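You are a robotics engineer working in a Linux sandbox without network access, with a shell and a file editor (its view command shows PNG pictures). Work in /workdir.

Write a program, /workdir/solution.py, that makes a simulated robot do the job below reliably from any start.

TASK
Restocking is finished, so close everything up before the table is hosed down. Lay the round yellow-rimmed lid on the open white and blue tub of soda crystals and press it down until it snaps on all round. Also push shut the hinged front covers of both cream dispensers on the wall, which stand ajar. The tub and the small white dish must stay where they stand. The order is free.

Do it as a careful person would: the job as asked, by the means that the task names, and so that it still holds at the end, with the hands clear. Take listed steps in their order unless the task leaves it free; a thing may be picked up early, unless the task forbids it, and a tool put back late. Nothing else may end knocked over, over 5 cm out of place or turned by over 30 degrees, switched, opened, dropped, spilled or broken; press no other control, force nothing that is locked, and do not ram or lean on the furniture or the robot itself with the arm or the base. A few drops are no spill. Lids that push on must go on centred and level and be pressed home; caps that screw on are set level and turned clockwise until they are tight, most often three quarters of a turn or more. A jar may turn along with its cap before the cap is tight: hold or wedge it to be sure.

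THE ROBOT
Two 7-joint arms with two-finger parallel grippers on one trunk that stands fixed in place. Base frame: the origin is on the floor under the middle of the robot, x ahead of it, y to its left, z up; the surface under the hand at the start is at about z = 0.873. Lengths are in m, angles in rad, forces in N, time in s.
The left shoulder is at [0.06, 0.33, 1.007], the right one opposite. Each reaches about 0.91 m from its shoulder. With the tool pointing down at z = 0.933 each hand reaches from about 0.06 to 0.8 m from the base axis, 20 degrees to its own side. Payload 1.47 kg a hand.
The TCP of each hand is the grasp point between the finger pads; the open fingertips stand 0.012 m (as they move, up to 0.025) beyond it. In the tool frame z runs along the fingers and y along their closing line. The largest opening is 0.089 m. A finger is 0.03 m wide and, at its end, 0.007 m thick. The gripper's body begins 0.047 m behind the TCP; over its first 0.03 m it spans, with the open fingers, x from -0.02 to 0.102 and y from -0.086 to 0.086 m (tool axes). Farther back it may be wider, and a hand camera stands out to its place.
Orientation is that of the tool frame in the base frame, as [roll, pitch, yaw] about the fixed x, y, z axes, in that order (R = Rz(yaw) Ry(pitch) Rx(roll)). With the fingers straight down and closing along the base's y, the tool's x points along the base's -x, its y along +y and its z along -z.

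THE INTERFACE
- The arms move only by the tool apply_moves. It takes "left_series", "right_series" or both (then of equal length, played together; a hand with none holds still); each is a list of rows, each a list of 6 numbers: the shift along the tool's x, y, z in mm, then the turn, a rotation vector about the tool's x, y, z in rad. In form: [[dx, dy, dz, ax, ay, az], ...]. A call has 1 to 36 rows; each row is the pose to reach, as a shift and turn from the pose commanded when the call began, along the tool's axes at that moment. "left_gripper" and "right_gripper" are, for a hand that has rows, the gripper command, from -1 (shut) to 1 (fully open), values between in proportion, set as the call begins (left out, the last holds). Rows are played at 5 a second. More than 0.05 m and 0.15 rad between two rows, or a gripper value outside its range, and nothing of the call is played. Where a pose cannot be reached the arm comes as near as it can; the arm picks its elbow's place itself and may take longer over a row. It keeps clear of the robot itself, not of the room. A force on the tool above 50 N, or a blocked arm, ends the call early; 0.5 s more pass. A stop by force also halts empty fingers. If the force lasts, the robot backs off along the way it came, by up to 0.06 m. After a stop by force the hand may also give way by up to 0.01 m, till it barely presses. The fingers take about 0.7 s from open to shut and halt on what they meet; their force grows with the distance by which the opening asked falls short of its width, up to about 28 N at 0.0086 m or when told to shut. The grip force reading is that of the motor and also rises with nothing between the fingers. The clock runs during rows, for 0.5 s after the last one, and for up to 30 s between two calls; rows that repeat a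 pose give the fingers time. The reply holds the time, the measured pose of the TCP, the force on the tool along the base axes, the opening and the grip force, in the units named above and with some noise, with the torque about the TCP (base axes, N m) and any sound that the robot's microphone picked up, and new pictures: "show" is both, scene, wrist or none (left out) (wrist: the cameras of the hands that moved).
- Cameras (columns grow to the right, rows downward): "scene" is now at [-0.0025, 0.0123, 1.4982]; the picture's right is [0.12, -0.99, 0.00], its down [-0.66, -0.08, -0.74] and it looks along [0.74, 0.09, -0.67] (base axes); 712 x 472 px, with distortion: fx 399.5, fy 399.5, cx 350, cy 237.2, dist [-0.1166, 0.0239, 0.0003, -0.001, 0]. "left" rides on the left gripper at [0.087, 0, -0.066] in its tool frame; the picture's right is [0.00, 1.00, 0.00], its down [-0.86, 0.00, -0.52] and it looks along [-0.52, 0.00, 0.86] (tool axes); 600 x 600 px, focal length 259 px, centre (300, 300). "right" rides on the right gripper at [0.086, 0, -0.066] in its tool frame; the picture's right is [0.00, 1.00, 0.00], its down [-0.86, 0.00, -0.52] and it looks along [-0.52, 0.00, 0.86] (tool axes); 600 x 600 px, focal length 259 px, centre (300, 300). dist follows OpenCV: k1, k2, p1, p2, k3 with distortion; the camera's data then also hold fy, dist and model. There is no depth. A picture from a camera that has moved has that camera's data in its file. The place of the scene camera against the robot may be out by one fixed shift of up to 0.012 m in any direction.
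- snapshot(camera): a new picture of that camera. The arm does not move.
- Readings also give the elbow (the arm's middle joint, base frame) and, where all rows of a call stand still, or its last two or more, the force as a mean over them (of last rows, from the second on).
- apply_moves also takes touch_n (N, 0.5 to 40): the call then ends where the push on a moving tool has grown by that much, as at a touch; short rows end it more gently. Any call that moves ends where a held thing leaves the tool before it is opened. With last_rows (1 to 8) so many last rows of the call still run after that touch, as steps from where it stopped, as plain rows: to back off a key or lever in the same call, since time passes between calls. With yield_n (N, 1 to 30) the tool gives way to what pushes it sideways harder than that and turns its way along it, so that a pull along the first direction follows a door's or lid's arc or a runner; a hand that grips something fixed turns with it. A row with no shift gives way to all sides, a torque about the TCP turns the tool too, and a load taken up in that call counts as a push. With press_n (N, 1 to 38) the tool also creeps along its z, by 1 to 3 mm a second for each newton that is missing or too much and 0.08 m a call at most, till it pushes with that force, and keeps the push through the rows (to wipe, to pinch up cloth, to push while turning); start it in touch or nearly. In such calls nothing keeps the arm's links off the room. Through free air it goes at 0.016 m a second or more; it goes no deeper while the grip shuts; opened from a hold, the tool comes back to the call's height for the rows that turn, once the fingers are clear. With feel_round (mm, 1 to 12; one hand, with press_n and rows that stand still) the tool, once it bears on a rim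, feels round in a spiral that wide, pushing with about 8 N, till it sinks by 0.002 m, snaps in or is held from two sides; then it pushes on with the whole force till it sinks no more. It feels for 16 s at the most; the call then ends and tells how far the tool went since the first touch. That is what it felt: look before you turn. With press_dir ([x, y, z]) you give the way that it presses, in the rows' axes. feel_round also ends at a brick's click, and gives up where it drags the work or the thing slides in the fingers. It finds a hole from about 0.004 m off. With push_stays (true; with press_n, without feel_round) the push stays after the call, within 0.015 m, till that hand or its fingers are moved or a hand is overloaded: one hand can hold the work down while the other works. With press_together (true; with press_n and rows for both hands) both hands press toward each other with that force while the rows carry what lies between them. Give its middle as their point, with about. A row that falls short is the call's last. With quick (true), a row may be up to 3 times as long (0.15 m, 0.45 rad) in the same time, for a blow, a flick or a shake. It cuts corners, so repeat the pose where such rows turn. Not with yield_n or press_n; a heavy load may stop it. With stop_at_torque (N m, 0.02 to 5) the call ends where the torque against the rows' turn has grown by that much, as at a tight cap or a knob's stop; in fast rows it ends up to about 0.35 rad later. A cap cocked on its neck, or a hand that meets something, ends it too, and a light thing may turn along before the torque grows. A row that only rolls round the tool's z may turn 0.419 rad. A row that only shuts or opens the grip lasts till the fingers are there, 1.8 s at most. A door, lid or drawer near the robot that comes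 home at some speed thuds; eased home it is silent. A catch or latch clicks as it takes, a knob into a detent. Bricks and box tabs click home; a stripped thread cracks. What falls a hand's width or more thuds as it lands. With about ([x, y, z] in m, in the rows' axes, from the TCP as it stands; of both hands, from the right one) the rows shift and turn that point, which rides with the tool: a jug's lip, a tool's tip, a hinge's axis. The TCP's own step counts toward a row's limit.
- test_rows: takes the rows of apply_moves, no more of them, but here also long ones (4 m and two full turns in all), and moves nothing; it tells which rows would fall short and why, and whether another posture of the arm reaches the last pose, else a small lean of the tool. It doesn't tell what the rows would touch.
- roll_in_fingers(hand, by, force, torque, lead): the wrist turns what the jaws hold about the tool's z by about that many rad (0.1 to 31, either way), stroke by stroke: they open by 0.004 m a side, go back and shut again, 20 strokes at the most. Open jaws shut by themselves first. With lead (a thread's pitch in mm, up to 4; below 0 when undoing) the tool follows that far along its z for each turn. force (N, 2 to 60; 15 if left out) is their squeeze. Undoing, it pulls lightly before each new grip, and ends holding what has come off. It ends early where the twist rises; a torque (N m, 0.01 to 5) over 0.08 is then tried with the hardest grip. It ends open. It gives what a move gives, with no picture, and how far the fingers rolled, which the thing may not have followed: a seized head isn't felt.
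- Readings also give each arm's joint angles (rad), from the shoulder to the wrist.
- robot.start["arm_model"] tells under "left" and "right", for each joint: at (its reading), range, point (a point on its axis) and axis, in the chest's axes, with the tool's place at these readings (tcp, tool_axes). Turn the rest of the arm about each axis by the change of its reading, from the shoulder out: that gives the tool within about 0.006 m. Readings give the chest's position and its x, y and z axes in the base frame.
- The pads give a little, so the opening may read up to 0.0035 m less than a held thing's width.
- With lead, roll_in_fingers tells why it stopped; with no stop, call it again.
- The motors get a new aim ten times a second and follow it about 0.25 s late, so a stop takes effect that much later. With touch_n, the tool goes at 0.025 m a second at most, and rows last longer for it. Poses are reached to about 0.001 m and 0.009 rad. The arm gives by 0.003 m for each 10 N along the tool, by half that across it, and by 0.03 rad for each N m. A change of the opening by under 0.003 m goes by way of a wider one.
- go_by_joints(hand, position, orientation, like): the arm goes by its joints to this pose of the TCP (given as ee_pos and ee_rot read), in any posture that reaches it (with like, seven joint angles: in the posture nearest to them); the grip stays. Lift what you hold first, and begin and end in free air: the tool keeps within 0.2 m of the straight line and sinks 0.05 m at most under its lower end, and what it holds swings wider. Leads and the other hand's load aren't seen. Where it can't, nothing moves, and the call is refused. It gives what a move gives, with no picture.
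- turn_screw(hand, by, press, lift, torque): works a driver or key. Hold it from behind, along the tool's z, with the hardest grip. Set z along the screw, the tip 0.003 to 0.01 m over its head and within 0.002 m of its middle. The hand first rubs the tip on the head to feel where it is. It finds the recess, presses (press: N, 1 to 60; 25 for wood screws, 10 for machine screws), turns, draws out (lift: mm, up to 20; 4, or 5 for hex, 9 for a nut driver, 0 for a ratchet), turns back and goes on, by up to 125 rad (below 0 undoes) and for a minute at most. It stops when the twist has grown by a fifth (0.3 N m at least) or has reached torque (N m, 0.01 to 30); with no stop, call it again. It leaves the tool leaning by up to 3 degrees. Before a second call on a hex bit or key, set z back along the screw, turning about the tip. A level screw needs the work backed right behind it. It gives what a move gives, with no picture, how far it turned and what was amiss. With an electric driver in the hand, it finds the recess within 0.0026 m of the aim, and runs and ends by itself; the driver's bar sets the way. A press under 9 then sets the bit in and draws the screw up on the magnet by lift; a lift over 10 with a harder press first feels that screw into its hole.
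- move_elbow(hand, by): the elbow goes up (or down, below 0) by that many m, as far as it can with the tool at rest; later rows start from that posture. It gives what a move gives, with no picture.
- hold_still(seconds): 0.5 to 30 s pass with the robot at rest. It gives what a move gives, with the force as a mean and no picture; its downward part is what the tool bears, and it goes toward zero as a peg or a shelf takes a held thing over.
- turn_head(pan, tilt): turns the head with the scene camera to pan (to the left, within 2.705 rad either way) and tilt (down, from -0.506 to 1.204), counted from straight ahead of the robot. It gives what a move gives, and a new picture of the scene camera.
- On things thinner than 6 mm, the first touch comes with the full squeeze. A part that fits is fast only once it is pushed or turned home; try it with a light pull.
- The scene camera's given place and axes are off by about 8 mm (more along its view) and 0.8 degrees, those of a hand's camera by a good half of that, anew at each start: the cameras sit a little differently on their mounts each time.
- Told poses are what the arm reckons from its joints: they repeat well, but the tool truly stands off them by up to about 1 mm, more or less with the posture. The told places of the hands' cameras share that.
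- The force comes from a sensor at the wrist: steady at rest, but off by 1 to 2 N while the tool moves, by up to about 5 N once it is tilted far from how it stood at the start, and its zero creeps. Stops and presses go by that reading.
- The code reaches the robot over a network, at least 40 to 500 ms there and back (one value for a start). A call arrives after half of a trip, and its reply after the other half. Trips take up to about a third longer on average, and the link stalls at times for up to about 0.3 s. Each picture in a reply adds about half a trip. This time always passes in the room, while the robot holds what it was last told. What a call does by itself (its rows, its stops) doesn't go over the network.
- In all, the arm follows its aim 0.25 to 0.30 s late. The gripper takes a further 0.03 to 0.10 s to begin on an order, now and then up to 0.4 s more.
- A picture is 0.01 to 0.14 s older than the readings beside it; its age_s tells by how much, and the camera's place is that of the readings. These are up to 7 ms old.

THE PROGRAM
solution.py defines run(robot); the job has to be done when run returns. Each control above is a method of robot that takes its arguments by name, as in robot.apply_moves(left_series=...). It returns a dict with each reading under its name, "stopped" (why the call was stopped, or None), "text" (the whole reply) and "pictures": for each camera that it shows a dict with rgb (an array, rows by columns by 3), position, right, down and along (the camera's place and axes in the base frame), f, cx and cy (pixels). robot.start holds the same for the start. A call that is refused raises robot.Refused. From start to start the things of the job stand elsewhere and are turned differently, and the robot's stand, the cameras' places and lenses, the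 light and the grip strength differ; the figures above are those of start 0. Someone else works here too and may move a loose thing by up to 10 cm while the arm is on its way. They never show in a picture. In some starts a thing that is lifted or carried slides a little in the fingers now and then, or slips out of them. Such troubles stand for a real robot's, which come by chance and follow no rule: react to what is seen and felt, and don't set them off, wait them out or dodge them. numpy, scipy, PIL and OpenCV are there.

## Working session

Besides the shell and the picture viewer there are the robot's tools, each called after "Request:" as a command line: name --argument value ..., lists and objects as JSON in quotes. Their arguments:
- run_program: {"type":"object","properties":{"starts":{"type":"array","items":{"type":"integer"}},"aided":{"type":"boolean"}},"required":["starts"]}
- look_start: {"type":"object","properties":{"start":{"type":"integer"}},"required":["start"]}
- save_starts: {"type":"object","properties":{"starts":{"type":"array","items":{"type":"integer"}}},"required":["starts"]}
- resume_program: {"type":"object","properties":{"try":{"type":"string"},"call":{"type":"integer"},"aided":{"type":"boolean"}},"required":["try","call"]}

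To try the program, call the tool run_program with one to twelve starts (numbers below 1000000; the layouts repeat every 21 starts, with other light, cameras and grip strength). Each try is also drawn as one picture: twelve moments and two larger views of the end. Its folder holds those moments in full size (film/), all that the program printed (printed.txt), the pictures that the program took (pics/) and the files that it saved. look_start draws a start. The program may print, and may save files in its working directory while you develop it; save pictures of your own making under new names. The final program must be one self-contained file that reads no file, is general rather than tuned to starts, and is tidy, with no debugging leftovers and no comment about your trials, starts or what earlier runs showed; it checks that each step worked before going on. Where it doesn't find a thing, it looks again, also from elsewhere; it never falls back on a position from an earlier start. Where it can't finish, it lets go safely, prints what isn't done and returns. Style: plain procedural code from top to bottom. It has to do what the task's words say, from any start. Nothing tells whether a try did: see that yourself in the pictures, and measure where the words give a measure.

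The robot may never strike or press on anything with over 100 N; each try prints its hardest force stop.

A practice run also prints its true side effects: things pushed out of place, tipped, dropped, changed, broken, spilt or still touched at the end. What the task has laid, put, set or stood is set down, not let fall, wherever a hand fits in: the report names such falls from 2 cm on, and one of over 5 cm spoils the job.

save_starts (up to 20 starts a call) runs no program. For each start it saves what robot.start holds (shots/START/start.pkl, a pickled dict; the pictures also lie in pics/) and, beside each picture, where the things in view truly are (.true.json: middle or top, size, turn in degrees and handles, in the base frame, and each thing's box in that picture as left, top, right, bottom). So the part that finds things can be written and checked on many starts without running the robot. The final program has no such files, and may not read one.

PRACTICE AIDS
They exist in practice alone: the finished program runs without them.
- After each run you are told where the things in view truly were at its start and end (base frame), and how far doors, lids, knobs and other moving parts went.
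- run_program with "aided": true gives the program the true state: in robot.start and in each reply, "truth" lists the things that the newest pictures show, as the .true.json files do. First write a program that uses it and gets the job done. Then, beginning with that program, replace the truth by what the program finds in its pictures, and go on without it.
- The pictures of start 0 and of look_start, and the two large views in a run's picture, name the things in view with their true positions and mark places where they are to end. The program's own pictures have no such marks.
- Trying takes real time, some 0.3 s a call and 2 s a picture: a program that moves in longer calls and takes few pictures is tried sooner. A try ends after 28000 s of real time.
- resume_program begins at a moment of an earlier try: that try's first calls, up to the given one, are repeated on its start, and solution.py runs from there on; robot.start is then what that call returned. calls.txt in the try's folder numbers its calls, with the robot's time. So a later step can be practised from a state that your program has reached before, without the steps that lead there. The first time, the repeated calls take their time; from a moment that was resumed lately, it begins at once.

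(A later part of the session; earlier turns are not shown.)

View /tmp/end021.png

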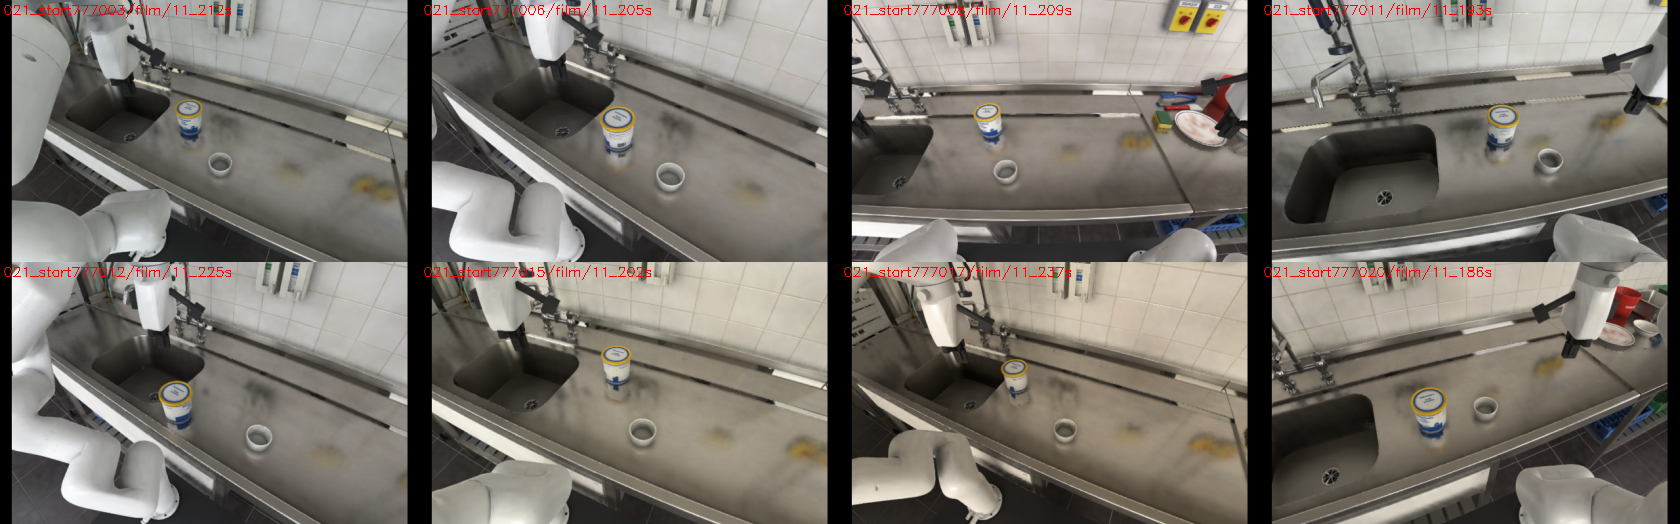

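Request:
run_program --starts '[1]'

```text
start 1: the simulator could not run this start; take another
```

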